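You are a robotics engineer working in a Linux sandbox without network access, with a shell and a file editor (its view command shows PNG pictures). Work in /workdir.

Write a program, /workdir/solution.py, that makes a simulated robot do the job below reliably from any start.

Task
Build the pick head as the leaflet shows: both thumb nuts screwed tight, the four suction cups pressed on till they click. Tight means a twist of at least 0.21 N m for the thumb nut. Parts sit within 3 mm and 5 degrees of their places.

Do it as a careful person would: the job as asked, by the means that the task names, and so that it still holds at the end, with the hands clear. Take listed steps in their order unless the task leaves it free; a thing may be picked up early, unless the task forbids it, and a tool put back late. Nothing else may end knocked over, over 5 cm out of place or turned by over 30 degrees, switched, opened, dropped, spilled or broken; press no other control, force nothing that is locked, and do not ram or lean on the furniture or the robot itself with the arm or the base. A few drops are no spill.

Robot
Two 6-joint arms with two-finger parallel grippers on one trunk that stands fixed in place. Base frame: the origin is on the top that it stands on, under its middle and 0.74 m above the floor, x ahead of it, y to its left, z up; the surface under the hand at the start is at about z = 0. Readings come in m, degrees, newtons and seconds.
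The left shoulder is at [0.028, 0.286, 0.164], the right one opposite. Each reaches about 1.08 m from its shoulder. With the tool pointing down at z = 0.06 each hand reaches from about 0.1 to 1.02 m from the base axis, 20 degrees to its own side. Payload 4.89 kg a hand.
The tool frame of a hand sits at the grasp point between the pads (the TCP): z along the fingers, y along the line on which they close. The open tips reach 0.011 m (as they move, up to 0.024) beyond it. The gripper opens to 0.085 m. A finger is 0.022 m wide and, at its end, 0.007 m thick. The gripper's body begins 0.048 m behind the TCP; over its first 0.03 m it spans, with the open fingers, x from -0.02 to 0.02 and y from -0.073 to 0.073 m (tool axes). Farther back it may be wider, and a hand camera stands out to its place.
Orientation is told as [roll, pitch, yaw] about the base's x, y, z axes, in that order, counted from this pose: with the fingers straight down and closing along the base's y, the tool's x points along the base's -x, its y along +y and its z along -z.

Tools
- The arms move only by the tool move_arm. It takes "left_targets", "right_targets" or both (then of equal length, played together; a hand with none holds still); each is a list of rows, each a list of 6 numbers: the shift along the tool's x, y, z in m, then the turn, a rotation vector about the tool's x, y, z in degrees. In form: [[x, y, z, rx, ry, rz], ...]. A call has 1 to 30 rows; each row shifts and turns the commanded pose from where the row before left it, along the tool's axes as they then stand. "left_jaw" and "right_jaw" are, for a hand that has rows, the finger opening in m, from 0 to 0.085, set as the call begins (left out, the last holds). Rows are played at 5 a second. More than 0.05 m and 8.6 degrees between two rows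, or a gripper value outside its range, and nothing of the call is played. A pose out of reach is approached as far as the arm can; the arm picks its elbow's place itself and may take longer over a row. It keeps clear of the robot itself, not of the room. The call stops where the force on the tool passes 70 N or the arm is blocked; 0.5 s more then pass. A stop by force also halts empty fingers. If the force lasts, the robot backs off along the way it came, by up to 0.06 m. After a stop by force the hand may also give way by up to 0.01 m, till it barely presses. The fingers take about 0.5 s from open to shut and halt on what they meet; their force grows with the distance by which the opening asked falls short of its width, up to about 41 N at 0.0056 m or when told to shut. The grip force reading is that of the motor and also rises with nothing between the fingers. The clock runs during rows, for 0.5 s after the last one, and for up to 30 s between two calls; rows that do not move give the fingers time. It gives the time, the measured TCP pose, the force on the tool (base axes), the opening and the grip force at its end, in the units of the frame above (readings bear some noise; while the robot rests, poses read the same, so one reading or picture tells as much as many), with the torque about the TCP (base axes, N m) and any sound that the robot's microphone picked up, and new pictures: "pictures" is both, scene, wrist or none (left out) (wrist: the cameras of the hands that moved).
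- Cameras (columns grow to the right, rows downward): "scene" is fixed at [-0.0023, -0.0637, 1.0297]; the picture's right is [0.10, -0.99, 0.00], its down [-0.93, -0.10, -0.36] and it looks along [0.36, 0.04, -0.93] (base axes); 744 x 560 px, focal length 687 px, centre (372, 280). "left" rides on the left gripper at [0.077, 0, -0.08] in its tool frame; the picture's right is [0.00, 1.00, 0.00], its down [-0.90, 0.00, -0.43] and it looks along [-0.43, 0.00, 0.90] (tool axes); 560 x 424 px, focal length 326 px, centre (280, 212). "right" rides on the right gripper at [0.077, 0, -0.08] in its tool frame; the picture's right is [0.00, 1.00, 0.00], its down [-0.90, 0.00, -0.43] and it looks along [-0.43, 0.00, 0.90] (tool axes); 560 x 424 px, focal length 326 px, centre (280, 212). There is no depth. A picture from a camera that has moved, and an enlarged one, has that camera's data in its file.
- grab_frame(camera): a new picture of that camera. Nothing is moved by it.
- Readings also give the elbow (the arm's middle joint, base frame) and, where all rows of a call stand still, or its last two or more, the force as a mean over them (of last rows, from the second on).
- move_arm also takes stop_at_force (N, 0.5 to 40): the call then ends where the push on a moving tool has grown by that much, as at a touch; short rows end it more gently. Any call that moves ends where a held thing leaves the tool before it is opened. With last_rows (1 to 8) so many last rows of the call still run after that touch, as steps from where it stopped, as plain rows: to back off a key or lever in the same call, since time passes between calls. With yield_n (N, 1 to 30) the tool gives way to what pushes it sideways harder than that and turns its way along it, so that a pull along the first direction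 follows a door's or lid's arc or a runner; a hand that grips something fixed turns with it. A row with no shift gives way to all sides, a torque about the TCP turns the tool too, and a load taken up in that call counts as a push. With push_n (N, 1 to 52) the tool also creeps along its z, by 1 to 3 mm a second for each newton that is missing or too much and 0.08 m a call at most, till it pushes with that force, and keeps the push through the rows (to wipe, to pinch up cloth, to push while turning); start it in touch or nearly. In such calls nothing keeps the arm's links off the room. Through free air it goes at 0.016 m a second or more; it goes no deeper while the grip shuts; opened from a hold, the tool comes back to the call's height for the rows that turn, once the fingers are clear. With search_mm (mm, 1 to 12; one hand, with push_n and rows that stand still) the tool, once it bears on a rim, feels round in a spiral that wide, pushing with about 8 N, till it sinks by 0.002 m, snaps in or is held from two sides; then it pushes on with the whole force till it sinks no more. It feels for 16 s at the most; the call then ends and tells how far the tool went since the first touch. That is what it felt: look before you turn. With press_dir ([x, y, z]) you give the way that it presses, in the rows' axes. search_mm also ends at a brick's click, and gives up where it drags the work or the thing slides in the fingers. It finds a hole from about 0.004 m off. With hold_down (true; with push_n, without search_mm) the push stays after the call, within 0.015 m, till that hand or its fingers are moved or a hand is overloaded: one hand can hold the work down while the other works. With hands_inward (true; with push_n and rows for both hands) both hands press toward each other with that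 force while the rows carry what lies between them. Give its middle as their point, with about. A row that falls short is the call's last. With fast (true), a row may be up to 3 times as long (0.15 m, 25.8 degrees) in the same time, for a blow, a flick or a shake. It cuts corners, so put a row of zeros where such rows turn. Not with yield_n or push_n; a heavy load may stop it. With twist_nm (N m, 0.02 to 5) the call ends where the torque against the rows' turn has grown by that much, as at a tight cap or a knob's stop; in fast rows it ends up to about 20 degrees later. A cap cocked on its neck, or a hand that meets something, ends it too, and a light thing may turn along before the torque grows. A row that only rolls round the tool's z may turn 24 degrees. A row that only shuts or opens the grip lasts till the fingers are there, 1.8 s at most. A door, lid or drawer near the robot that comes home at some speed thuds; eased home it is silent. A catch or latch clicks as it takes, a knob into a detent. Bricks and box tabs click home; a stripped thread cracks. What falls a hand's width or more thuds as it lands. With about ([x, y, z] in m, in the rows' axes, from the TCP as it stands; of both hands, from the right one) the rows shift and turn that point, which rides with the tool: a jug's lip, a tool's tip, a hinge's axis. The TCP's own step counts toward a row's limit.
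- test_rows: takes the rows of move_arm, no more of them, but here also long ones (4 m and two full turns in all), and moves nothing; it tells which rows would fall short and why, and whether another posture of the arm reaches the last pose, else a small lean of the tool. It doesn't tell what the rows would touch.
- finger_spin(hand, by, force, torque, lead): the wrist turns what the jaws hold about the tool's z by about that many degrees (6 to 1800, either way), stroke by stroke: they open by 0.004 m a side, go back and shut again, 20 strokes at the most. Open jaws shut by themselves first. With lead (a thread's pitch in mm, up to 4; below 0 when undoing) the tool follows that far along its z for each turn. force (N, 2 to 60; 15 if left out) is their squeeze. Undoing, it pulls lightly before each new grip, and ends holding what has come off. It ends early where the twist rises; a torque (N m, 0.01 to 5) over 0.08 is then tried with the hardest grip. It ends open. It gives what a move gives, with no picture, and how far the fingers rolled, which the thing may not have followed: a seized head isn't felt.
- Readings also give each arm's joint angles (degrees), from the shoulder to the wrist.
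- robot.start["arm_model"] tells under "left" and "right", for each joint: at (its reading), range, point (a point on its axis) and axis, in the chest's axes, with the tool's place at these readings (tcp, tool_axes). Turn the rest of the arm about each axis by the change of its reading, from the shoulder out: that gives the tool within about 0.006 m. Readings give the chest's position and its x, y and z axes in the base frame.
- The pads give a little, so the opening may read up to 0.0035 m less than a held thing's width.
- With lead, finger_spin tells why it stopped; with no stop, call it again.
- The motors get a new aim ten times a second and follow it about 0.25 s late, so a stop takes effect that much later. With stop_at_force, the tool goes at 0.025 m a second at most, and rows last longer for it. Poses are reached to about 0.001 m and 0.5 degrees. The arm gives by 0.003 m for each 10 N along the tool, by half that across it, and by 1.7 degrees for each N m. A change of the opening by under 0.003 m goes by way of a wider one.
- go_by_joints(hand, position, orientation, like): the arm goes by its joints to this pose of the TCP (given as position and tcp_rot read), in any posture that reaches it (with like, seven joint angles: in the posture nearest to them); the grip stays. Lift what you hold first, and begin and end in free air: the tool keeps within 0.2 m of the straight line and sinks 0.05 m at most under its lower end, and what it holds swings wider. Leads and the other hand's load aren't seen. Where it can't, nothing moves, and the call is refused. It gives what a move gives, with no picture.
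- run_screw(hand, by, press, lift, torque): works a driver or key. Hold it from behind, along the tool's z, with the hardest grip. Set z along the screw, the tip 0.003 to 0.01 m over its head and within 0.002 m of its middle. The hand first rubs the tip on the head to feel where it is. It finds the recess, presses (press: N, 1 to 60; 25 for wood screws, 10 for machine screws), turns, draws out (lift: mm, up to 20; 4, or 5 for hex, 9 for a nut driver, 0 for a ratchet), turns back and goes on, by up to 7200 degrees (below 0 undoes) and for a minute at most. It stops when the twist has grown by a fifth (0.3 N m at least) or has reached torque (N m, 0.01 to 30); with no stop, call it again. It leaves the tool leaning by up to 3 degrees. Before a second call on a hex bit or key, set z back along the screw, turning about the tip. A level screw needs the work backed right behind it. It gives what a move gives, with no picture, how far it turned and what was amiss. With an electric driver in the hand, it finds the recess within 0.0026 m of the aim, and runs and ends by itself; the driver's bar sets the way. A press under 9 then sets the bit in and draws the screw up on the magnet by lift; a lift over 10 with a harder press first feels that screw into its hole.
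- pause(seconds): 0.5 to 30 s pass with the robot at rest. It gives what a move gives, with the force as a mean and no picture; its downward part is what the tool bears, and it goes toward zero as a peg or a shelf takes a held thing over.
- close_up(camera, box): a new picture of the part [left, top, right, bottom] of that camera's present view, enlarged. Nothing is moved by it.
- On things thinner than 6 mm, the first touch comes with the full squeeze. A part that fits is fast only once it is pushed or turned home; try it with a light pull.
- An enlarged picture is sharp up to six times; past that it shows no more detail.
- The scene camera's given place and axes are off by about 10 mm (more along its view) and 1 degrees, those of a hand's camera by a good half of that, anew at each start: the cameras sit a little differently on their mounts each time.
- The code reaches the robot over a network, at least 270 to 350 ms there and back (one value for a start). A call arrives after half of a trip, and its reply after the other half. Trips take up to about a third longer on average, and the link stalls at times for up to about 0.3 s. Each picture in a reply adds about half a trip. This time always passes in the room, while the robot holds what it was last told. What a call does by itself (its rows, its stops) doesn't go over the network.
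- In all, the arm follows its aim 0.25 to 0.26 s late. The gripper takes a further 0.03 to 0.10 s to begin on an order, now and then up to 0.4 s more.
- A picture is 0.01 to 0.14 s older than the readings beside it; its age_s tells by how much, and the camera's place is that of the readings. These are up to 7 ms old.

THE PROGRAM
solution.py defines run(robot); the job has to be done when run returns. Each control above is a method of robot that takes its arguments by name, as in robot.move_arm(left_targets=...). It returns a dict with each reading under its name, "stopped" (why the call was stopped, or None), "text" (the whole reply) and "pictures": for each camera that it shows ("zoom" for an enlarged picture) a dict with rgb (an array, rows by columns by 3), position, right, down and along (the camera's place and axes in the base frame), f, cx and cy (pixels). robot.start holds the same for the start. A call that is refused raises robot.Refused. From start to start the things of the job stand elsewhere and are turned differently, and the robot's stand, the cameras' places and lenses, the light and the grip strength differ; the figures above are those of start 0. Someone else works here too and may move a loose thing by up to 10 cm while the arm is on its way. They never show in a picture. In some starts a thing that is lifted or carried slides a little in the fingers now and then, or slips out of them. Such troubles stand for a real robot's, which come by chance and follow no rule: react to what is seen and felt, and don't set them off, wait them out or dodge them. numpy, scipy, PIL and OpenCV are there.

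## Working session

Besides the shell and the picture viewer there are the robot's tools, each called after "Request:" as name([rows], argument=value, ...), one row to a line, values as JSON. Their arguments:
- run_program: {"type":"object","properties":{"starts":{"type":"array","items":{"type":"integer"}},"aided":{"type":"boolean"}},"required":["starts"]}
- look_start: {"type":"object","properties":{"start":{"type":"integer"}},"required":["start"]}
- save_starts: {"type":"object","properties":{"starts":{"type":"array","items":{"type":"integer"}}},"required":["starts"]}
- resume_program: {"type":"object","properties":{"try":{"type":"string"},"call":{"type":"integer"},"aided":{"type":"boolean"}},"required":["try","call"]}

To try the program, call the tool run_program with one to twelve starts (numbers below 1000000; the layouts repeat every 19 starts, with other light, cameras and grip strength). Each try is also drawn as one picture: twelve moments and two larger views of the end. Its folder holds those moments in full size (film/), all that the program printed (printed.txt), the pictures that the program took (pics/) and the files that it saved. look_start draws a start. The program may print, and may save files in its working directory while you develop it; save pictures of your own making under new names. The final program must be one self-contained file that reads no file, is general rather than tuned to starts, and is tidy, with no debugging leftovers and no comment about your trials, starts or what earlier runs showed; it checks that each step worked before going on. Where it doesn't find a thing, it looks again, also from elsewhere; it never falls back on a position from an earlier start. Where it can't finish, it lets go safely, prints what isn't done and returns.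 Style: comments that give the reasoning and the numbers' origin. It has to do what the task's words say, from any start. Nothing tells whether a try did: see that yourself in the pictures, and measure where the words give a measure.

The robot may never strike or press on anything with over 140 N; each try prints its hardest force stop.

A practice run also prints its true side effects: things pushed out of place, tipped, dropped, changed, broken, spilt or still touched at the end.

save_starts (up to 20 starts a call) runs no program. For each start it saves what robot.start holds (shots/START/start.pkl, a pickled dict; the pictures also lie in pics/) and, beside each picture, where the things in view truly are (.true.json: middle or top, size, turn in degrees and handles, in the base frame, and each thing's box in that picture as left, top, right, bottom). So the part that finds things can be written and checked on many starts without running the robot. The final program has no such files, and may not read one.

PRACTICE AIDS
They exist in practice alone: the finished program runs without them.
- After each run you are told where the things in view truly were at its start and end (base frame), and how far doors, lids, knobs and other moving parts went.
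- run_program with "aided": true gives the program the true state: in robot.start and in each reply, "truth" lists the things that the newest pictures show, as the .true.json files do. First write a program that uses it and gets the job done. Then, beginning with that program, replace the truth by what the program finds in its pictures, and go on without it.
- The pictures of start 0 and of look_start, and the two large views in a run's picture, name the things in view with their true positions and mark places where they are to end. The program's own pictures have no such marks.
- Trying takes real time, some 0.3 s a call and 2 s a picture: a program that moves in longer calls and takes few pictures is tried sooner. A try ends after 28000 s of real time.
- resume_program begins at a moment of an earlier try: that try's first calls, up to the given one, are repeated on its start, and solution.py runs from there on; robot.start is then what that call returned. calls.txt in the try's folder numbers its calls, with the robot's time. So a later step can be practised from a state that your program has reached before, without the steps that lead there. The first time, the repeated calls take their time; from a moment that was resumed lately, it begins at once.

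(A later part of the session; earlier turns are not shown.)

```bash
cd /workdir; wc -l src/*.py; cat src/70_survey.py
```

```text
   132 src/10_base.py
   171 src/20_shapes.py
   156 src/30_arm.py
   384 src/40_view.py
   144 src/50_bench.py
   317 src/60_hand.py
   322 src/70_survey.py
   204 src/80_plan.py
   319 src/90_job.py
  2149 total
# ------------------------------------------------------------------ the survey

FAR, NEAR = 0.42, 0.21  # viewing distances: with the fingers above the leaflets, and for exact work
TRAYS = (RACK, BOARD, BODY)  # parts may lie on these


def signs(view, shapes, known):
    """How much each pixel suggests one of these parts (0 to 1), or NaN where it can't tell."""
    trays = [thing for thing in known if thing.shape in TRAYS]
    parts = [thing for thing in known if thing.shape in SMALL]
    body = [thing for thing in known if thing.shape is BODY]  # its fittings and studs have the parts' colours
    heights = view.cover(body, 0.003)
    hidden = (~view.clear | ~np.isnan(view.cover(parts, 0.003)) | (heights > BODY.deck + MM)
              | (heights > 0) & np.isnan(view.cover(body, 0, decks=True)))
    if STEM not in shapes:
        sign = view.hue(shapes[0]) > 1
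    else:
        # A stem mirrors its surroundings. On the bench it is a little greyer than that and slim ...
        width = round(0.013 / (view.eye[2] / view.focal)) * 2 + 1
        sign = (-view.tint() / 0.25).clip(0, 1)
        bulk = cv2.morphologyEx(np.uint8(sign > 0.5), cv2.MORPH_OPEN, disc(width))
        sign[(cv2.dilate(bulk, disc(9)) > 0) | ~np.isnan(view.cover(known, 0.003))] = np.nan
        # ... and on top of a larger thing it is darker or lighter than that.
        for tray in trays:
            top = ~np.isnan(view.cover([tray], -0.003, decks=True)) & ~hidden
            if top.any():
                light = np.log(view.rgb[top, 1] + 4.0)
                sign[top] = (abs(light - np.median(light)) / 0.7).clip(0, 0.6)
    return np.where(hidden, np.float32(np.nan), sign)


def hunches(views, shapes, known, area):
    """How strongly the views agree on signs of such a part, and where; the likeliest first."""
    cell, heights = 0.003, np.array([8, 18, 28, 40, 52, 64]) * MM  # from a part on the bench to one on the body
    places = np.stack(np.meshgrid(np.arange(*area[:2], cell), np.arange(*area[2:], cell), heights), -1)
    places = places.astype(np.float32)
    votes, count = np.zeros((2, *places.shape[:-1]), np.float32)
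    for view in views:
        sign = sample(signs(view, shapes, known), view.project(places), np.nan)
        votes += np.nan_to_num(sign)
        count += ~np.isnan(sign)
    votes = ndimage.gaussian_filter(votes / (count + 0.5) * (count > 1), (1.2, 1.2, 0))
    for thing in known:
        if thing.shape in TRAYS:
            votes[thing.distance(places - 0.005 * UP) < -0.001] = 0
    # One peak to a part's size (7 cells are 21 mm). Steel gives weaker signs than the colours do.
    peaks = (votes == ndimage.maximum_filter(votes, (7, 7, 11))) & (votes > (0.3 if STEM in shapes else 0.45))
    return sorted(zip(votes[peaks], places[peaks].astype(float)), key=first, reverse=True)


def best_views(views, point, count):
    """The sharpest few views of a point, from different directions."""
    chosen = []
    for view in sorted((view for view in views if view.shows(point)), key=lambda view: math.dist(view.eye, point)):
        if all(angle(view.eye - point, other.eye - point) > 10 for other in chosen):
            chosen.append(view)
    return chosen[:count]


def times_at(place, places):
    """How often the place is among these, give or take a part's size."""
    return sum(math.dist(place, other) < 0.02 for other in places)


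class Lookout:
    """Finds things with the hand cameras and keeps the bench's record true."""

    def __init__(self, hands, bench):
        self.hands, self.bench = hands, bench
        self.doubted = []  # places that needed a closer look
        self.vacant = []  # places where that showed nothing

    def survey(self):
        """Finds the body, calibrates both cameras on it, and maps the bench with all that is on it."""
        bench, matches = self.bench, []
        bench.body = self.find_body()
        self.calibrate(FAR, matches)
        views = [match.view for match in matches]
        bench.ground.carve(views, bench.things())
        views += self.sweep(self.area(), views)
        self.calibrate(NEAR, matches)
        for shape in (RACK, BOARD):
            tray = find_flat(shape, views, self.area())
            if confirm(tray, best_views(views, tray.middle, 5), bench.things()):
                bench.fixtures.append(tray)
        self.spot_plate(views, self.area())
        bench.fixtures += [Thing(REST, shifted(plate.pose, -REST.height * UP))
                           for plate in bench.loose if plate.pose[2, 3] > REST.height / 2]
        bench.ground.carve(views, bench.things())
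        self.spot_parts(views, self.area())

    def area(self):
        """Where the job's things may be: in front of the robot, on both sides of the body."""
        y = self.bench.body.middle[1]
        return 0.0, 0.6, y - 0.47, y + 0.47

    def sight_body(self, view, x, y, reach):
        """The body as this one view shows it, which may come from an uncalibrated camera; or None."""
        body = find_flat(BODY, [view], (x - reach, x + reach, y - reach, y + reach))
        body = fit(body, [view], spread(0.01, (1, 1, 5)))
        if body.pose[1, 0] < 0:
            body.pose = body.pose @ frame(turn(UP, 180))
        return body if likeness(body, [view]) > SURE else None

    def find_body(self):
        """Looks down on one stretch of the bench after the other, from the middle outward."""
        for x, y in itertools.product((0.3, 0.4, 0.2), (-0.1, -0.35, 0.15, 0.4)):
            with contextlib.suppress(Setback):
                if seen := self.sight_body(look_at(self.hands, np.array([x, y, 0]), FAR, slant=0), x, y, 0.35):
                    heading = unit(seen.pose[:3, 0] * [1, 1, 0])
                    return Thing(BODY, frame(np.c_[heading, np.cross(UP, heading), UP], seen.middle * [1, 1, 0]))
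        raise GiveUp("the body is nowhere to be seen")

    def calibrate(self, distance, matches):
        """Learns where each camera sits on its hand from two more views of the body; adds to the matches.

        Turning the hand tells a shifted camera from a shifted body; near and far views together
        tell a shifted camera from a turned one.
        """
        body = self.bench.body
        for hand in sorted(self.hands, key=lambda hand: hand.is_parked):
            wanted, tried = len(matches) + 2, []
            for _ in range(5):
                with contextlib.suppress(Setback):
                    tried.append(view := look_at([hand], body.middle, distance, unlike=tried))
                    if seen := self.sight_body(view, *body.middle[:2], 0.15):
                        matches.append(Match(view, seen, view.marks(seen, [seen]), 2))
                if len(matches) == wanted:
                    break
            else:
                raise GiveUp(f"the {hand.name} camera can't be calibrated")
        for _ in range(2):
            solve(body, matches, body.pose, STANDING, self.hands)
            matches[:] = [Match(match.view, body, match.view.marks(body, [body]), 2) for match in matches]

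    def sweep(self, area, views=(), slant=0):
        """Yields new views until each spot in the area has been seen twice, or can't be seen.

        A view counts where its pixels are under 1.5 mm, which puts five across the slimmest part.
        """
        x, y = np.meshgrid(np.arange(*area[:2], 0.02), np.arange(*area[2:], 0.02))
        spots, views = np.dstack([x, y, 0 * x]), list(views)
        wanted = np.full(x.shape, 2.0)
        for foot, radius in [(hand.linkage.base, 0.1) for hand in self.hands] + [((0, 0), 0.08)]:
            wanted[np.hypot(x - foot[0], y - foot[1]) < radius] = 0
        for view in views:
            wanted -= view.shows(spots) & (view.grain(spots) < 1.5 * MM)
        while (ndimage.uniform_filter(wanted.clip(0, 1), 3) > 0.6).any():
            at = min(self.hands, key=lambda hand: hand.is_parked).pose[:3, 3]
            urge = (ndimage.gaussian_filter(wanted.clip(0), 4, mode="constant") * (wanted > 0)
                    / (0.2 + np.hypot(x - at[0], y - at[1]) ** 2))
            target = spots[np.unravel_index(urge.argmax(), x.shape)]
            wanted -= np.linalg.norm(spots - target, axis=-1) < 0.05
            tried = [view for view in views if math.dist(view.eye[:2], target[:2]) < 0.08]
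            with contextlib.suppress(Setback):
                views.append(look_at(self.hands, target, FAR, slant, tried))
                wanted -= views[-1].shows(spots) & (views[-1].grain(spots) < 1.5 * MM)
                self.bench.ground.carve(views[-1:], self.bench.things())
                yield views[-1]

    def spot_plate(self, views, area):
        """Finds the plate if it is missing: on its rest, on the bench, or, if it fell, askew on something."""
        bench, options = self.bench, []
        if not bench.missing([PLATE]):
            return
        for floor in (REST.height, 0, RACK.deck, STEP_OF[PLATE].home, STEP_OF[CUP].home):  # the last: on the stems
            plate = find_flat(PLATE, views, area, floor)
            near = best_views(views, plate.middle, 5)
            options.append(likeliest([fit(plate, near, tie, bench.things()) for tie in (STANDING, spread(0.01, 5))],
                                     near, bench.things()))
            if options[-1][0] > 0.8:
                break
        like, plate = max(options, key=first)
        if like > SURE:
            bench.record(plate)

    def spot_parts(self, views, area):
        """Finds the missing small parts: first those that stand upright, then the odd ones from close by."""
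        bench, doubts = self.bench, []

        def wanted(place, shapes):
            explained = any(part.distance(place) < 0.008 for part in bench.loose)
            return [] if explained else bench.missing(shapes)

        for shapes in filter(bench.missing, KINDS):
            for vote, place in hunches(views, shapes, bench.things(), area)[:20]:
                if not wanted(place, shapes):
                    continue
                near = best_views(views, place, 4)
                like, part = max((Finder(shape, near, place, 0.07, bench.things()).upright(bench.floors(shape, place))
                                  for shape in bench.missing(shapes)), key=first)
                # On the body only a close look counts, as an empty bore looks much like a part from afar.
                likely = [part] if like > SURE and not bench.is_on_body(part) else []
                # Upright brass shows well; on its edge, a nut half resembles an upright one.
                if likely and (like > 0.7 or part.shape not in KINDS[0]) and not times_at(part.middle, self.doubted):
                    bench.record(part)
                else:
                    doubts.append((vote + like - 0.3 * times_at(place, self.vacant), place, shapes, likely))
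        doubts.sort(key=first, reverse=True)
        for shapes in KINDS:  # up to seven of each, as the rack's four holes look like stems from afar
            for _, place, _, likely in [doubt for doubt in doubts if doubt[2] is shapes][:7]:
                if wanted(place, shapes):
                    with contextlib.suppress(Setback):
                        self.examine(place, bench.missing(shapes), likely)
        bench.ground.carve(views, bench.things())

    def examine(self, place, shapes, likely=()):
        """Looks closely for one of these parts there, from two sides; if one half shows, from two more."""
        views, zooms = [], []
        self.doubted.append(place)
        for enough in (SURE, SURE - 0.05):  # four views agree by chance less well than two
            for _ in range(2):
                views.append(look_at(self.hands, place, NEAR, slant=30, unlike=views))
                zooms.append(views[-1].hand.zoom(views[-1], place, max(0.06, shapes[0].radius)))
            like, part = self.identify(zooms, place, shapes, likely)
            if like > enough:
                self.doubted[-1] = part.middle
                self.bench.record(part)
                break
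            if like < FAINT:
                self.vacant.append(place)
                break
            place = (place + part.middle) / 2
        self.bench.ground.carve(views, self.bench.things())

    def identify(self, zooms, place, shapes, likely):
        """What lies at the place, as (likeness, part). The less likely an attitude, the better it has to fit."""
        known, options = self.bench.things(), []
        finders = [Finder(shape, zooms, place, 0.07, known) for shape in shapes if shape in SMALL]
        for part in likely:
            seen = fit(part, zooms, spread(0.002, 2), known)
            options.append((likeness(seen, zooms, known), SURE - FAINT, seen))
        for finder in finders:
            like, seen = finder.at_rest(self.bench.floors(finder.shape, place), 0.028)
            tipped = settle_askew(seen, zooms, known, 6)
            options += [(like, 0, seen), (likeness(tipped, zooms, known), -0.1, tipped)]
        # Unless that fits beyond doubt, it may lean on a thing near by, anywhere up to that thing's top.
        props = [thing.corners()[..., 2].max() for thing in known if thing.distance(place) < 0.02]
        if max(options, key=first)[0] < (0.7 if props else SURE):
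            floors = [z for z in np.arange(0, max(props, default=0) + MM, 0.012) if -0.06 < z - place[2] < 0.015]
            options += [(like, -0.05, seen) for like, seen in (finder.askew(floors or [0]) for finder in finders)]
        like, credit, seen = max(options, key=lambda option: option[0] + option[1])
        return like + max(credit, 0), seen

    def recheck(self, part, view):
        """Corrects the poses of a part and its neighbours from close by; forgets the part if it isn't there."""
        bench, others = self.bench, self.bench.things(but=part)
        if len(view.marks(part, others)) < FEW_MARKS:  # it is hidden from here, so the fingers will have to tell
            return True
        zoom = [view.hand.zoom(view, part.middle, part.shape.radius + 0.012)]
        examined = times_at(part.middle, self.doubted) > 0  # else it has only been seen from afar
        there = confirm(part, zoom, others) and (examined or likeness(part, zoom, others) > SURE)
        if part.shape in SMALL:  # from afar, some look much the same however they rest
            finder = Finder(part.shape, zoom, part.middle, part.shape.radius + 0.012, others)
            like, seen = finder.at_rest([part.corners()[..., 2].min()], 0.008)
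            if like > max(SURE, likeness(part, zoom, others) + 0.1):
                part.pose, there = seen.pose, True
        for other in bench.loose:
            if other is not part and other.distance(part.middle) < 0.05:
                confirm(other, [view], bench.things(but=other))
        if not there:
            bench.loose.remove(part)
            self.doubted.append(part.middle)
        return there

    def review(self, place):
        """After a setback: looks round that place, forgets the parts that are gone and finds missing ones."""
        bench, views = self.bench, []
        place = np.r_[place[:2], 0.02]
        # Twice the 0.1 m by which someone may move a thing, as a dropped one also bounces and rolls.
        area = (place[0] - 0.2, place[0] + 0.2, place[1] - 0.2, place[1] + 0.2)
        for _ in range(3):
            with contextlib.suppress(OutOfReach):
                views.append(look_at(self.hands, place, 0.3, unlike=views))
        if bench.body.distance(place) < 0.1 and not self.track_body(views):
            self.refind_body()
        bench.loose = [part for part in bench.loose
                       if part.distance(place) > 0.05 or confirm(part, views, bench.things(but=part))]
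        if views:
            self.spot_plate(views, area)
            self.spot_parts(views, area)

    def search_all(self, slant):
        """Looks the whole bench over again for the missing parts."""
        views = list(self.sweep(self.area(), slant=slant))
        self.spot_plate(views, self.area())
        self.spot_parts(views, self.area())

    def track_body(self, views, others=()):
        """The body isn't fastened, so its pose is refreshed whenever it is in sight. Returns its likeness, or 0."""
        bench = self.bench
        # Seen end-on, the body's own edges say little about its place lengthwise, but those of its parts do.
        rims = [ring(10.8, 45, part.pose[0, 3] / MM) for part in bench.fitted if part.shape is BUSH]
        plate = [carry(part.pose, PLATE.marks) for part in bench.fitted if part.shape is PLATE]
        body, others = Thing(copy.copy(BODY), bench.body.pose), [*bench.things(), *others]
        body.shape.marks = np.vstack([BODY.marks, *rims, *plate])
        if not confirm(body, views, others):
            return 0.0
        bench.body.pose = body.pose
        return likeness(body, views, others)

    def refind_body(self):
        """Looks for the body where it was and round there; keeps which of its ends is which."""
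        body, views = self.bench.body, []
        hands = [hand for hand in self.hands if hand.load] or self.hands
        was, (x, y, _) = body.pose, body.middle
        top, floor = (BODY, 0) if self.bench.free_seats(STEP_OF[PLATE]) else (PLATE, STEP_OF[PLATE].home)
        # A held plate covers the middle of each view, so some are aimed beside the body.
        for distance, ahead in ((0.3, 0), (NEAR, 0), (0.33, 0.1), (0.33, -0.1), (0.33, 0)):
            with contextlib.suppress(OutOfReach):
                views.append(look_at(hands, body.middle + ahead * X, distance, unlike=views))
            if len(views) > 1:  # one view leaves its place lengthwise in doubt
                found = find_flat(top, views, (x - 0.25, x + 0.25, y - 0.25, y + 0.25), floor).pose
                options = []
                for pose in (was, found @ frame(turn(UP, 180 * (found[:3, 0] @ was[:3, 0] < 0)), -floor * UP)):
                    body.pose = pose
                    options.append((self.track_body(views), body.pose))
                like, body.pose = max(options, key=first)
                if like > SURE:
                    return
                body.pose = was
        raise Setback("the body isn't to be seen")
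```

```bash
cd /workdir; cat src/50_bench.py
```

```text
# ------------------------------------------------------------------ the bench

class Ground:
    """A height map of whatever stands about besides the known things: leaflets, walls, others' work.

    It starts out full and is carved away: a point is free if some view saw bare bench behind it.
    """

    CELL, CORNER, SIZE = 0.004, np.array([-0.12, -1.0]), (230, 475)  # all that the hands can get to
    # The second last level lies just above the leaflets; the last one stands for walls.
    LEVELS = np.array([6, 12, 20, 30, 42, 56, 75, 100, 130, 165, 200, 240, 280, 9999]) * MM

    def __init__(self, shoulders):
        self.points = np.moveaxis(np.indices(self.SIZE), 0, -1) * self.CELL + self.CORNER
        x, y = np.moveaxis(self.points, -1, 0)
        self.height = np.where((x < 0.6) & (abs(y) < 0.5), *self.LEVELS[-2:])  # no wall comes nearer the robot
        # The robot hides its own feet, and nothing tall can stand where its shoulders swing.
        for radius, height in ((0.22, self.LEVELS[6]), (0.1, 0)):
            for shoulder in shoulders:
                self.height[np.hypot(x - shoulder[0], y - shoulder[1]) < radius] = height
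        self.height[np.hypot(x, y) < 0.075] = 0
        self.measure()

    def carve(self, views, known):
        """Lowers the map wherever the views looked through to the bench or to a known thing."""
        for view in views:
            bare = cv2.morphologyEx(np.uint8(abs(view.tint()) < 0.15), cv2.MORPH_OPEN, np.ones((3, 3)))
            cover = view.cover(known, 0.002)  # a known thing hides only what is lower than itself
            floor = np.where(view.clear, np.where(np.isnan(cover), np.where(bare, 0, np.inf), cover), np.inf)
            for level in self.LEVELS[:-1]:
                cells = np.nonzero(self.height > level)
                points = np.c_[self.points[cells], np.full(len(cells[0]), level)]
                free = sample(floor, view.project(points), np.inf) <= level
                self.height[cells[0][free], cells[1][free]] = level
        self.erase(known)

    def erase(self, known):
        """Takes the known things out of the map; their shapes are kept clear of more exactly."""
        own = np.zeros(self.SIZE, np.uint8)
        for thing in known:
            for solid in thing.corners(0.005):
                cells = np.rint((solid[:, :2] - self.CORNER) / self.CELL).astype(np.int32)
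                cv2.fillConvexPoly(own, cv2.convexHull(cells[:, ::-1].copy()), 1)
        self.height[own > 0] = 0
        self.measure()

    def measure(self):
        """For each level, how far aside the nearest cell lies that is higher."""
        # Views from the front can't carve the air before a leaflet's face. The leaflets lean back by
        # 28 degrees and all else is low, so short of the walls a slope of 20 degrees bounds the heights.
        row = np.arange(self.SIZE[0])[:, None]
        behind = (row - np.maximum.accumulate(row * (self.height <= self.LEVELS[0]))) * self.CELL
        bound = np.maximum(behind / math.tan(math.radians(20)), self.LEVELS[6])
        height = np.where(self.height < self.LEVELS[-1], np.minimum(self.height, bound), self.height)
        cells = [cv2.distanceTransform(np.uint8(height <= level), cv2.DIST_L2, 5) for level in self.LEVELS[:-1]]
        self.aside = (np.clip(cells, 0.5, 100) - 0.5) * self.CELL
        # A wall may run along either side, also behind the shoulders, where the elbows swing and no camera
        # sees. It is taken to stand where the bare bench ends, less 15 mm for the elbow's coarse model.
        bare = self.points[0, (self.height <= self.LEVELS[0]).sum(0) > 8, 1]
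        self.sides = bare.min() + 0.015, bare.max() - 0.015

    def aside_of(self, points):
        i, j = np.clip(np.rint((points[:, :2] - self.CORNER) / self.CELL).astype(int), 0, np.subtract(self.SIZE, 1)).T
        return self.aside[:, i, j]

    def distance(self, points):
        """From each point to the nearest of the map's cells, the bench top and the side walls."""
        above = np.maximum(points[:, 2] - self.LEVELS[1:, None], 0)
        return np.min([np.sqrt((self.aside_of(points) ** 2 + above ** 2).min(0)), points[:, 2],
                       points[:, 1] - self.sides[0], self.sides[1] - points[:, 1]], axis=0)


class Bench:
    """All that is known about the workplace."""

    def __init__(self, shoulders):
        self.ground = Ground(shoulders)
        self.body = None
        self.fixtures = []  # rack, peg board and plate rest
        self.loose = []  # the job's parts that lie about
        self.fitted = []  # the parts on the body, posed in its frame

    def assembly(self):
        if self.body is None:
            return []
        return [self.body, *(Thing(part.shape, self.body.pose @ part.pose) for part in self.fitted)]

    def things(self, but=None):
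        return [thing for thing in self.assembly() + self.fixtures + self.loose if thing is not but]

    def free_seats(self, step):
        """The step's places that are still empty, as poses in the body's frame."""
        taken = [part.pose[0, 3] for part in self.fitted if part.shape is step.shape]
        return [frame(place=(x * MM, 0, step.home)) for x in step.places if x * MM not in taken]

    def record(self, part):
        """Notes a part that was just seen: as fitted if it sits in a free seat, else as loose."""
        step = STEP_OF[part.shape]
        is_due = not any(self.free_seats(earlier) for earlier in STEPS[:STEPS.index(step)])
        deepest = 0.009 if part.shape is NUT else 0.003  # a nut may have run down its thread's 7 mm
        for seat in self.free_seats(step) if is_due else ():
            off = self.body.local(part.pose[:3, 3]) - seat[:3, 3]
            # A little tighter than the task's 3 mm and 5 degrees.
            if math.hypot(*off[:2]) < 0.0025 and -deepest < off[2] < 0.002 and angle(part.axis, UP) < 4:
                self.fitted.append(Thing(part.shape, seat))
                return
        # It is nothing new if it lies within a known part of its kind, or is a stud, which looks like a stem.
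        alike = [thing for thing in self.things() if thing.shape is part.shape] + [self.body] * (part.shape is STEM)
        if all(thing.distance(part.middle) > 0 for thing in alike):
            self.loose.append(part)

    def is_on_body(self, part):
        x, y, z = abs(self.body.local(part.middle))
        return x < 0.115 and y < 0.025 and z > BODY.deck - 0.01  # over the block, or partly in a bore

    def missing(self, shapes):
        """Those kinds of which not all parts are accounted for."""
        known = [part.shape for part in self.loose + self.fitted]
        return [shape for shape in shapes if known.count(shape) < len(STEP_OF[shape].places)]

    def floors(self, shape, place):
        """The heights at which an upright part may stand near there: on the bench, or on or sunk in a tray."""
        heights = {0.0}
        for tray in [self.body, *self.fixtures]:
            if tray.distance(np.r_[place[:2], tray.shape.deck / 2]) < 0.02:
                heights |= {tray.shape.deck, max(tray.shape.deck - shape.shoulder, 0)}
        return sorted(heights)

    def room(self, spots):
        """How far the nearest thing is from each of these spots on the bench."""
        return np.min([self.ground.aside_of(spots)[0], *(thing.distance(spots) for thing in self.things())], axis=0)

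    def gap(self, spheres, but=None):
        """The least gap between (each of a stack of) sets of spheres and all that is on the bench; exact if small."""
        centres, radii = spheres[..., :3].reshape(-1, 3), spheres[..., 3].ravel()
        gaps = self.ground.distance(centres) - radii
        low = np.flatnonzero(centres[:, 2] - radii < 0.115)  # no known thing is over 0.09 m high
        x, y, reach = centres[low, 0], centres[low, 1], radii[low] + 0.02
        for thing in self.things(but):
            middle = thing.middle
            near = low[np.maximum(abs(x - middle[0]), abs(y - middle[1])) < reach + thing.shape.radius]
            if len(near):
                gaps[near] = np.minimum(gaps[near], thing.distance(centres[near]) - radii[near])
        return gaps.reshape(spheres.shape[:-1]).min(-1)
```

```bash
cd /workdir; cat src/80_plan.py src/90_job.py
```

```text
# ------------------------------------------------------------- choosing grips
# Flaws and efforts are weighed against each other as seconds of detour that it is worth to avoid them.

HOVER = 0.065  # the hand looks and travels this far above a grip: clear of a standing stem
MOST_LEAN, LEAN_FLAW = 62, 0.15  # degrees from the vertical, and the flaw for each
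CLEAR = 0.0012  # the least gap at the fingers: the errors of seeing and of moving together
MARGINS = ((0.0, 12), (0.0015, 4), (0.004, 0))  # room to spare round the fingers, and its flaw


@dataclass
class Grip:
    """A way to hold a part between the pads."""
    pose: np.ndarray  # the tool's, in the part's frame
    width: float
    flaw: float


@dataclass
class Stance:
    """A tool pose that a hand can come down to from above."""
    hand: Hand
    pose: np.ndarray
    jaw: float
    flaw: float
    cost: float  # the flaw and the effort
    grip: Grip = None

    @property
    def hover(self):
        return shifted(self.pose, HOVER * UP)


def grips_round(point, width, turns):
    """Tool poses round a point of a part, and their flaws: the tips reach past it, and the pads may be aside."""
    depth, aside = grid((10, 7, 5, 3, 2, 1, 0, -1, -2), (0, -2, 2, -4, 4, -6.5, 6.5, -9, 9)).T
    offsets = np.c_[aside * MM, 0 * aside, tip_reach(width) - depth * MM]
    poses = [frame(axes, point - axes @ offset) for axes in np.array(turns) @ FINGERS_DOWN for offset in offsets]
    return np.array(poses), np.tile(abs(aside) + (10 - depth) / 2, len(turns))


def on_pads(poses, width, points, margin):
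    """For each tool pose, which of the points lie between the pads, these being larger by the margin."""
    x, _, z = np.moveaxis(carry(np.linalg.inv(poses), points), -1, 0)
    return (abs(x) < PAD_HALF_WIDTH + margin) & (z < tip_reach(width) + margin)


@functools.cache
def grips(shape):
    """All ways to hold the part: across one of its bands, with at least 3 mm of it on the pads, or by its ends."""
    found = []
    for rank, (bottom, top, width) in enumerate(np.array(STEP_OF[shape].bands) * MM):
        band = np.linspace(bottom, top, 25)[:, None] * UP
        poses, flaws = grips_round(band.mean(0), width, [turn(Y, tilt) for tilt in range(-165, 181, 15)])
        share = on_pads(poses, width, band, -MM).mean(1)
        # Where the part is wider than the band, as at the stem's collar, the pads must keep off it.
        wider = [(x * math.sqrt(radius ** 2 - width ** 2 / 4), 0, z) for *_, radius, low, high in shape.solids
                 if radius > width / 2 + MM for z in (low, high) for x in span(1, 0.25)]
        good = (share * (top - bottom) > 0.003) & ~on_pads(poses, width, np.reshape(wider, (-1, 3)), 0.0015).any(1)
        found += [Grip(poses[i], width, flaws[i] + 15 * (1 - share[i]) + 10 * rank) for i in np.flatnonzero(good)]
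    if shape is PLATE:  # if its middle is hemmed in, it is light enough to be held farther along
        found += [Grip(shifted(grip.pose, along * MM * X), grip.width, grip.flaw + 15 + abs(along) / 2)
                  for grip in found for along in (-45, -22, 22, 45)]
    else:  # what has rolled against something can still be taken by its ends, if a little askew
        turns = [turn(X, side + nod) @ turn(UP, yaw) for side, nod, yaw in grid((-90, 90), span(10, 10), span(10, 10))]
        poses, flaws = grips_round(shape.height / 2 * UP, shape.height, turns)
        flaws += 10 + 20 * np.hypot(*poses[:, :2, 1].T)
        good = on_pads(poses, shape.height, [0 * UP, shape.height * UP], -0.5 * MM).all(1)
        found += [Grip(poses[i], shape.height, flaws[i]) for i in np.flatnonzero(good)]
    return found


def spun(shape, poses):
    """All poses in which the part looks as it does in these. For a lying one, some have a level y axis."""
    spins = np.array([frame(turn(UP, yaw)) for yaw in range(0, 360, 180 if shape is PLATE else 15)])
    level = []
    for pose in poses:
        x, y, _ = axis = pose[:3, 2]
        if shape is not PLATE and angle(axis, UP) > 3:
            pose = frame(turn(UP, math.degrees(math.atan2(y, x))) @ turn(Y, angle(axis, UP)), pose[:3, 3])
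        level.append(pose @ spins)
    return np.vstack(level)


def lean_flaw(heights, tip):
    """From the third rows of tool poses; infinite if the tool leans too far or digs a pad's corner into the bench."""
    x, _, z, tcp = np.moveaxis(heights, -1, 0)
    lean = np.degrees(np.arccos(np.clip(-z, -1, 1)))
    return np.where((lean < MOST_LEAN) & (tcp + tip * z - PAD_HALF_WIDTH * abs(x) > CLEAR), LEAN_FLAW * lean, np.inf)


def rate_fingers(bench, poses, width, but):
    """For each tool pose: its flaw (infinite if the gripper has no room there) and the opening to come with."""
    lean = lean_flaw(poses[:, 2], tip_reach(width))
    flaw, jaw = np.full((2, len(poses)), np.inf)
    todo = np.flatnonzero(np.isfinite(lean))
    for margin, margin_flaw in MARGINS:
        # The margin widens each sphere but not downward. The second height is for what overhangs the tips.
        for height in (0, 0.015):
            if len(todo):
                spheres = carry_spheres(poses[todo], grip_spheres(width, jaw_for(width, margin)))
                todo = todo[bench.gap(spheres + [0, 0, height + margin, margin], but) > CLEAR]
        flaw[todo], jaw[todo] = margin_flaw, jaw_for(width, margin)
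    return flaw + lean, jaw


def rate_arm(hand, poses, width, flaw):
    """Adds the arm's flaws in coming down to these tool poses; also returns its postures above them."""
    q, able = hand.linkage.inverse(np.array([poses, shifted(poses, HOVER * UP)]))
    flaw = np.where(able.all(0), flaw + hand.wariness(q[0]), np.inf)
    todo = np.flatnonzero(np.isfinite(flaw))
    if len(todo):
        own_gap, hover_gap = hand.gaps(q[1, todo], WIDE_OPEN)
        low_gap, arm_gap = hand.gaps(q[0, todo], jaw_for(width, 0.004), gripper=False)
        own_gap = np.minimum(own_gap, low_gap)
        flaw[todo] += np.where((own_gap > 0.005) & (hover_gap > 0) & (arm_gap > 0.008), crowding(own_gap), np.inf)
    return flaw, q[1]


def pick_stances(hands, part, targets):
    """Yields stances for picking the part up with a grip that also serves to put it at one of the targets.

    The most promising grips come first, and it ends when the rest can't be much better.
    """
    bench, options = hands[0].bench, grips(part.shape)
    sources, goals = spun(part.shape, [part.pose]), spun(part.shape, targets)
    poses, tips = np.array([grip.pose for grip in options]), np.array([tip_reach(grip.width) for grip in options])
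    bounds = [grip.flaw for grip in options] + sum(
        lean_flaw(np.unique(ends[:, 2].round(4), axis=0) @ poses, tips[:, None]).min(1) for ends in (sources, goals))
    least = np.inf
    while bounds.min() + 3 < least:
        grip = options[bounds.argmin()]
        # Grips of the same tilt are much alike: for the fingers within 2.4 mm, for the arm within 10 mm.
        apart = abs(poses - grip.pose).max((1, 2))
        bounds[apart < 0.0024] = np.inf
        at_source, jaw = rate_fingers(bench, sources @ grip.pose, grip.width, part)
        if grip.flaw + at_source.min() >= least:
            continue
        picks = [(hand, *rate_arm(hand, sources @ grip.pose, grip.width, at_source)) for hand in hands]
        picks = [pick for pick in picks if np.isfinite(pick[1].min())]
        if not picks:
            bounds[apart < 0.01] = np.inf
            continue
        at_goal, _ = rate_fingers(bench, goals @ grip.pose, grip.width, part)
        for hand, pick_flaw, pick_q in picks:
            place_flaw, place_q = rate_arm(hand, goals @ grip.pose, grip.width, at_goal)
            flaw = grip.flaw + pick_flaw[:, None] + place_flaw
            cost = flaw + hand.effort(pick_q)[:, None] + travel_time(pick_q[:, None], place_q)
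            i, j = np.unravel_index(cost.argmin(), cost.shape)
            if np.isfinite(cost[i, j]):
                least = min(least, flaw[i, j])
                yield Stance(hand, sources[i] @ grip.pose, jaw[i], flaw[i, j], cost[i, j], grip)


def plan_pick(hands, part, targets):
    """The best stance for picking the part up and taking it to one of the targets; or None."""
    return min(itertools.islice(pick_stances(hands, part, targets), 40), key=lambda stance: stance.cost, default=None)


def plan_place(hand, targets):
    """The best stance for putting the held part at one of the targets; or None."""
    poses = spun(hand.load.shape, targets) @ np.linalg.inv(hand.load.pose)
    # The grip may have come out 2 mm deeper than planned; that is harmless, as the hand stops at a touch.
    flaw, jaw = rate_fingers(hand.bench, shifted(poses, 0.002 * UP), hand.width, None)
    flaw, q = rate_arm(hand, poses, hand.width, flaw)
    cost = flaw + hand.effort(q)
    i = cost.argmin()
    return Stance(hand, poses[i], jaw[i], flaw[i], cost[i]) if np.isfinite(cost[i]) else None


def resting_places(hands, shape, near):
    """Yields sets of poses in which to set a part down in the open for a better grip.

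    Each comes with the flaws to be expected on the way on from there, in rising order.
    """
    bench, lie = hands[0].bench, STEP_OF[shape].lies[0]
    if shape is PLATE:
        yield from ((15, [shifted(rest.pose, REST.height * UP)]) for rest in bench.fixtures if rest.shape is REST)
        return
    # A leaning hand needs a wide berth, also from the robot's own mast and shoulders.
    spots = grid(np.arange(0.2, 0.52, 0.02), span(0.4, 0.02), [0.0])
    room = bench.room(spots) - shape.radius
    cost = np.linalg.norm(spots - near, axis=1) + abs(spots[:, 1]) - 10 * np.minimum(room, 0.05)
    chosen = []
    for i in np.argsort(cost):
        if room[i] > 0.015 and len(chosen) < 9 and all(math.dist(spots[i], other) > 0.07 for other in chosen):
            chosen.append(spots[i])
    if not chosen:
        return
    if shape is not STEM:  # its foot is too small to stand it on
        yield 15, [frame(place=spot) for spot in chosen]
    # Let go 2 mm early, a lying part leaves more room for the pads' corners. To stand it up,
    # a hand will have to come from its top end at about 45 degrees, with the camera above or below.
    lying = np.array([resting(shape, spot + 0.002 * UP, yaw, lie).pose for spot in chosen for yaw in range(0, 360, 30)])
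    leaning = frame(turn(Y, 45 - lie) @ FINGERS_DOWN, shape.height / 2 * UP)
    tools = np.vstack([lying @ leaning @ frame(turn(UP, roll), -0.03 * UP) for roll in (0, 180)])
    flaw, _ = rate_fingers(bench, tools, 2 * shape.girth, None)
    flaw = np.reshape([rate_arm(hand, tools, 2 * shape.girth, flaw)[0] for hand in hands], (-1, len(lying))).min(0)
    for onward, handy in ((50, flaw < 12), (70, flaw < 30), (120, flaw >= 30)):
        if handy.any():
            yield onward, list(lying[handy])
    if shape is not STEM:
        yield 120, [resting(shape, spot, 0, 180).pose for spot in chosen]


# -------------------------------------------------------------------- the job

TIGHT, FIRM = 0.23, 0.32  # N m: just over the task's 0.21, and half as much again for a safe margin
PITCH = 1.25  # mm: the studs are M8
NUT_DOWN = 0.057  # a tight nut's bottom lies on the keeper plate
PUSH = 12  # newtons: twice what a cup takes to click
PATIENCE = 20  # setbacks and detours that one step of the leaflet may have


class Job:
    """Works through the leaflet, one hand at a time."""

    def __init__(self, robot):
        readings = dict(robot.start)
        self.robot = robot
        self.bench = Bench([Linkage(name, robot.start).base for name in ("left", "right")])
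        self.hands = left, right = [Hand(name, robot, readings, self.bench) for name in ("left", "right")]
        left.other, right.other = right, left
        self.lookout = Lookout(self.hands, self.bench)
        self.hand, self.spot = left, None  # the hand that works, and where
        self.tries = 0  # at fitting the part that it holds
        self.detours = 0  # parts set down since the last one was fitted

    def build(self):
        for hand in self.hands:
            hand.move(shifted(hand.aim, 0.09 * UP))  # above all that stands on the bench, which isn't known yet
        for hand in self.hands:
            with contextlib.suppress(Setback):  # it is parked by a planned way then, before the other one works
                hand.follow(hand.rows_between(hand.joints, PARKED))
        self.lookout.survey()
        for step in STEPS:
            self.work_through(step)

    def work_through(self, step):
        """Goes on until nothing of the step remains to be done, taking stock after each setback."""
        shaken = False
        for _ in range(2 * len(step.places) + PATIENCE):
            try:
                if shaken:
                    self.recover()
                    shaken = False
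                if self.bench.free_seats(step):
                    self.advance(step)
                elif self.slack_nuts():
                    self.tighten(self.slack_nuts()[0])
                else:
                    return
            except Setback as why:
                print(f"setback: {why}")
                shaken = True
        raise GiveUp("too many setbacks")

    def recover(self):
        """Gets the hand clear and, if it is empty, looks at what has changed."""
        hand = self.hand
        if hand.load and not hand.has_grip:
            self.spot, hand.load = hand.held.middle, None
        if hand.load and hand.feel(hand.overhead):  # it is stuck, and pulling harder would lift the body
            self.spot, hand.load = hand.held.middle, None
        if not hand.load:
            hand.let_go()
            self.lookout.review(self.spot)

    def seats(self, step):
        """The poses in which the step's parts are still to be let go."""
        return [self.bench.body.pose @ shifted(seat, step.short * UP) for seat in self.bench.free_seats(step)]

    def resting_places(self, shape):
        """Each detour makes the next one count for more, so that a part isn't moved round and round."""
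        for onward, targets in resting_places(self.hands, shape, self.spot):
            yield onward * (1 + self.detours), targets

    def advance(self, step):
        """Brings one part to its seat or, if no grip serves for that, to a place where one will."""
        if not self.hand.load:
            self.pick(*self.choose(step))
        self.tries += 1
        load = self.hand.load
        if load and (load.shape is not step.shape or self.tries > 3 or not self.insert(step)):
            self.set_down()

    def choose(self, step):
        """The next part to pick up, the poses where it may go, and the stance for picking it up."""
        bench = self.bench
        for slant in (0, 25, 45):  # what can't be seen from above may show from the side
            if not any(part.shape is step.shape for part in bench.loose):
                self.lookout.search_all(slant)
        # What lies on the body goes first. Upright parts go before the odd ones, which need more room.
        parts = [part for part in bench.loose if bench.is_on_body(part)]
        parts = parts or sorted((part for part in bench.loose if part.shape is step.shape), key=lambda part: (
            angle(part.axis, UP) > 10, math.dist(part.middle, self.hand.pose[:3, 3])))
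        if not bench.free_seats(step):
            raise Setback(f"a {step.shape.name} was in place already")
        if not parts:
            raise GiveUp(f"no {step.shape.name} is to be found")
        self.spot = parts[0].middle
        wanted = [part for part in parts if part.shape is parts[0].shape]
        # If they are hemmed in, a neighbour within a finger's breadth of one is moved away first.
        neighbours = [other for other in bench.loose if other not in wanted
                      and any(part.distance(other.middle) < other.shape.radius + 0.02 for part in wanted)]
        neighbours.sort(key=lambda other: math.dist(other.middle, self.spot))
        for candidates in (wanted, *([other] for other in neighbours)):
            if best := self.best_pick(candidates, step):
                return best
        raise Setback(f"there is no room to grip a {parts[0].shape.name}")

    def best_pick(self, parts, step):
        """For parts of one kind. The seats are tried first, a detour only if it might be clearly less flawed."""
        shape, least, best = parts[0].shape, np.inf, None
        direct = [(0, self.seats(step))] if shape is step.shape else []
        for onward, targets in itertools.chain(direct, self.resting_places(shape)):
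            for part in parts:
                if onward + 10 < least and (stance := plan_pick(self.hands, part, targets)):
                    least, best = min((least, best), (onward + stance.flaw, (part, targets, stance)), key=first)
            if least < onward + 25:
                break
        return best

    def pick(self, part, targets, stance):
        """Picks the part up, unless a last look shows that it lies otherwise and needs another plan."""
        bench, name = self.bench, part.shape.name
        hand = self.hand = stance.hand
        self.spot, self.tries = part.middle, 0
        hand.travel(stance.hover, WIDE_OPEN, STILL)
        if not self.lookout.recheck(part, hand.look()):
            raise Setback(f"a {name} isn't where it was")
        stance = plan_pick([hand], part, targets)
        if stance is None:
            return
        hand.travel(stance.hover, stance.jaw)
        if hand.feel(stance.pose):
            hand.mishaps.append((hand.joints, 15))
            raise Setback(f"the fingers met something above the {name}")
        hand.width = stance.grip.width
        hand.set_jaw(0)
        if not hand.has_grip:
            hand.mishaps.append((hand.joints, 15))
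            raise Setback(f"the fingers didn't get the {name}")
        bench.loose.remove(part)
        # The tool stands a little off its aim, but the pads centre the part and square it to themselves.
        off = np.linalg.inv(hand.pose) @ stance.pose
        off = frame(align(off[:3, 1], Y) @ off[:3, :3], off[:3, 3] * [1, 0, 1])
        hand.load = Thing(part.shape, off @ np.linalg.inv(stance.grip.pose))
        hand.move(hand.overhead)

    def approach(self, targets, on_body=False):
        """Carries the part to above the best of targets(), measures it there and returns the stance, or None."""
        hand, aside, sought = self.hand, np.zeros(3), False
        if on_body and hand.load.shape is PLATE:  # from straight above, it would hide the whole body
            aside = self.bench.body.pose[:3, 1] * 0.065 * (-1) ** self.tries
        stance = plan_place(hand, targets())
        for _ in range(4):  # until measuring moves the stance by less than 20 mm
            if stance is None or on_body and stance.flaw > 60 * (1 + self.detours):  # then a new grip is better
                break
            self.spot = (stance.pose @ hand.load.pose)[:3, 3]
            hand.travel(shifted(stance.hover, aside), rest=STILL)
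            view = hand.look()
            hand.measure_load(view)
            if on_body and not self.lookout.track_body([view]) and not sought:
                self.lookout.refind_body()  # only once, as a leaning hand may never see it from here
                sought = True
            stance = plan_place(hand, targets())
            if stance and len(straight(hand.aim, shifted(stance.hover, aside), 0.02)) == 1:
                if aside.any():
                    hand.travel(stance.hover)
                return stance
        return None

    def insert(self, step):
        """Fits the held part; tells whether there was a way to try it."""
        hand, name = self.hand, step.shape.name
        stance = self.approach(functools.partial(self.seats, step), on_body=True)
        if stance is None:
            return False
        depth = step.entry - step.home - step.short
        hand.move(shifted(stance.pose, (depth + 0.005) * UP), rest=1)
        hand.clicked = False

        def is_in():
            """A cup has to click; any other part has to be so deep that it slides the rest of the way."""
            left = hand.pose[2, 3] - stance.pose[2, 3]
            return hand.clicked if step.shape is CUP else left < max(depth / 3, depth - 0.011)

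        # A firmer push lets the chamfers guide the part; only if it stands on the rim is the hole felt for.
        hand.feel(stance.pose)
        if not is_in():
            hand.feel(stance.pose, force=PUSH)
        if not is_in():
            hand.press(PUSH, search_mm=3)
        if not is_in():
            raise Setback(f"the {name} didn't go in")
        part = Thing(step.shape, shifted(stance.pose @ hand.load.pose, -step.short * UP))
        hand.let_go(stance.jaw)
        self.detours = 0
        self.check_seat(part)
        return True

    def sight_on_body(self, part):
        """From above the part: how high it sits on the body, as a fitted copy, or None if it doesn't show."""
        hand = self.hand
        hand.play([], WIDE_OPEN, STILL)
        view, before = hand.look(), self.bench.body.pose
        self.lookout.track_body([view], [part])
        part.pose = self.bench.body.pose @ np.linalg.inv(before) @ part.pose
        zoom, known = [hand.zoom(view, part.middle, part.shape.radius + 0.012)], self.bench.things()
        tie = spread((0.0003, 0.0003, 0.004), 0.5)  # its hole or pin leaves only its height in doubt
        like, seen = likeliest([fit(Thing(part.shape, shifted(part.pose, z * UP)), zoom, tie, known)
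                                for z in (0, 0.004, 0.008)], zoom, known)
        return seen if like > FAINT else None

    def check_seat(self, part):
        """Looks whether the part has gone home and notes it; in doubt, from two more sides."""
        bench = self.bench
        fitted = len(bench.fitted)
        if seen := self.sight_on_body(part):
            bench.record(seen)
        if len(bench.fitted) == fitted:
            bench.loose = [other for other in bench.loose if other is not seen]
            self.lookout.examine(part.middle, [part.shape], [part])
        if len(bench.fitted) == fitted:
            raise Setback(f"the {part.shape.name} doesn't look seated")

    def set_down(self):
        """Puts the held part down in the open and looks how it has come to rest."""
        hand, shape = self.hand, self.hand.load.shape
        options = [(onward + stance.flaw, targets) for onward, targets in self.resting_places(shape)
                   if (stance := plan_place(hand, targets))]
        for _, targets in sorted(options, key=first):
            if stance := self.approach(targets.copy):
                hand.feel(stance.pose)
                part = hand.held
                hand.let_go(stance.jaw)
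                self.detours += 1
                self.lookout.examine(part.middle, [shape], [part])
                return
        raise GiveUp(f"there is no room to set the {shape.name} down")

    def slack_nuts(self):
        return [part for part in self.bench.fitted if part.shape is NUT and part.pose[2, 3] > NUT_DOWN]

    def tighten(self, nut):
        """Screws the nut down until the wrist feels the torque, and looks whether it lies on the plate."""
        body, width = self.bench.body, 2 * NUT.girth
        # The tips end with the knurl, 4 mm above the nut's bottom, so that they never rub on the plate.
        grip = frame(FINGERS_DOWN, (0, 0, 0.004 + tip_reach(width)))
        grips_, options = spun(NUT, [nut.pose]) @ grip, []
        for hand in self.hands:
            q, able = hand.linkage.inverse(body.pose @ grips_)
            own_gap, _ = hand.gaps(q, WIDE_OPEN)
            # The wrist should be able to roll freely both ways from there.
            cost = hand.effort(q) + hand.wariness(q) + 3 * abs(q[:, 5]) + crowding(own_gap) + crowding(own_gap.min())
            options += [(cost[i], hand, grips_[i]) for i in np.flatnonzero(able)]
        if not options:
            raise GiveUp("a thumb nut is out of reach")
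        _, hand, grip = min(options, key=first)
        self.hand, self.spot = hand, carry(body.pose, nut.middle)
        hand.travel(shifted(body.pose @ grip, HOVER * UP), WIDE_OPEN, STILL)
        if not self.lookout.track_body([hand.look()]):
            raise Setback("the body isn't where it was")
        hand.move(shifted(body.pose @ grip, 0.02 * UP), jaw_for(width, 0.002), rest=1)
        if hand.feel(body.pose @ grip):
            raise Setback("the fingers met something above the nut")
        tight = self.spin(turns=(nut.pose[2, 3] - NUT_DOWN) / (PITCH * MM))
        hand.move(hand.overhead)
        seen = self.sight_on_body(Thing(NUT, body.pose @ frame(place=(nut.pose[0, 3], 0, NUT_DOWN))))
        height = max(seen.pose[2, 3], NUT_DOWN) if seen else NUT_DOWN
        if tight and height < NUT_DOWN + 0.003:  # the task's tolerance; tight any higher, it would be jammed
            nut.pose[2, 3] = NUT_DOWN
            return
        nut.pose[2, 3] = height + 0.1 * MM
        if not seen:
            self.bench.fitted.remove(nut)
        raise Setback("the nut didn't come tight")

    def spin(self, turns):
        """Spins the nut between the fingers, about that many turns; tells whether it has come tight.

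        A weak grip slips on the knurl short of the firm torque. Once it has given all it can for
        well over a further turn, the torque that the task asks for will do.
        """
        hand = self.hand
        for _ in range(12):  # a call ends after a minute, which is one to three turns
            torque = FIRM if turns > -1.5 else TIGHT
            reply = hand.heed(self.robot.finger_spin(hand=hand.name, by=1800, lead=PITCH, torque=torque))
            if reply["stopped"] or turns < -3:
                break
            turns -= float(re.search(r"rolled: ([-\d.]+)", reply["text"])[1]) / 360
        return "torque asked for" in str(reply["stopped"])

    def finish(self):
        """Lets go of what is still held, where it can't fall, and takes the hands away."""
        hand = self.hand
        if hand.load:
            with contextlib.suppress(GiveUp, Setback):
                self.set_down()
        if hand.load:
            with contextlib.suppress(Setback):
                hand.feel(shifted(hand.aim, -hand.held.corners()[..., 2].min() * UP))
        if hand.load or hand.aim[2, 3] < hand.perch - 0.005:
            hand.let_go()
        for hand in self.hands:
            hand.park()

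    def undone(self):
        """What remains to be done, in words."""
        counts = [(f"{step.shape.name} to fit", len(self.bench.free_seats(step))) for step in STEPS]
        return [f"{count} x {what}" for what, count in (*counts, ("nut to tighten", len(self.slack_nuts()))) if count]


def run(robot):
    job = Job(robot)
    for stage in (job.build, job.finish):
        try:
            stage()
        except Exception as why:  # whatever has stopped the work, the hands still have to be cleared
            print(f"stopped: {why!r}")
    print("not done: " + ", ".join(job.undone()) if job.undone() else "the pick head is built")
```

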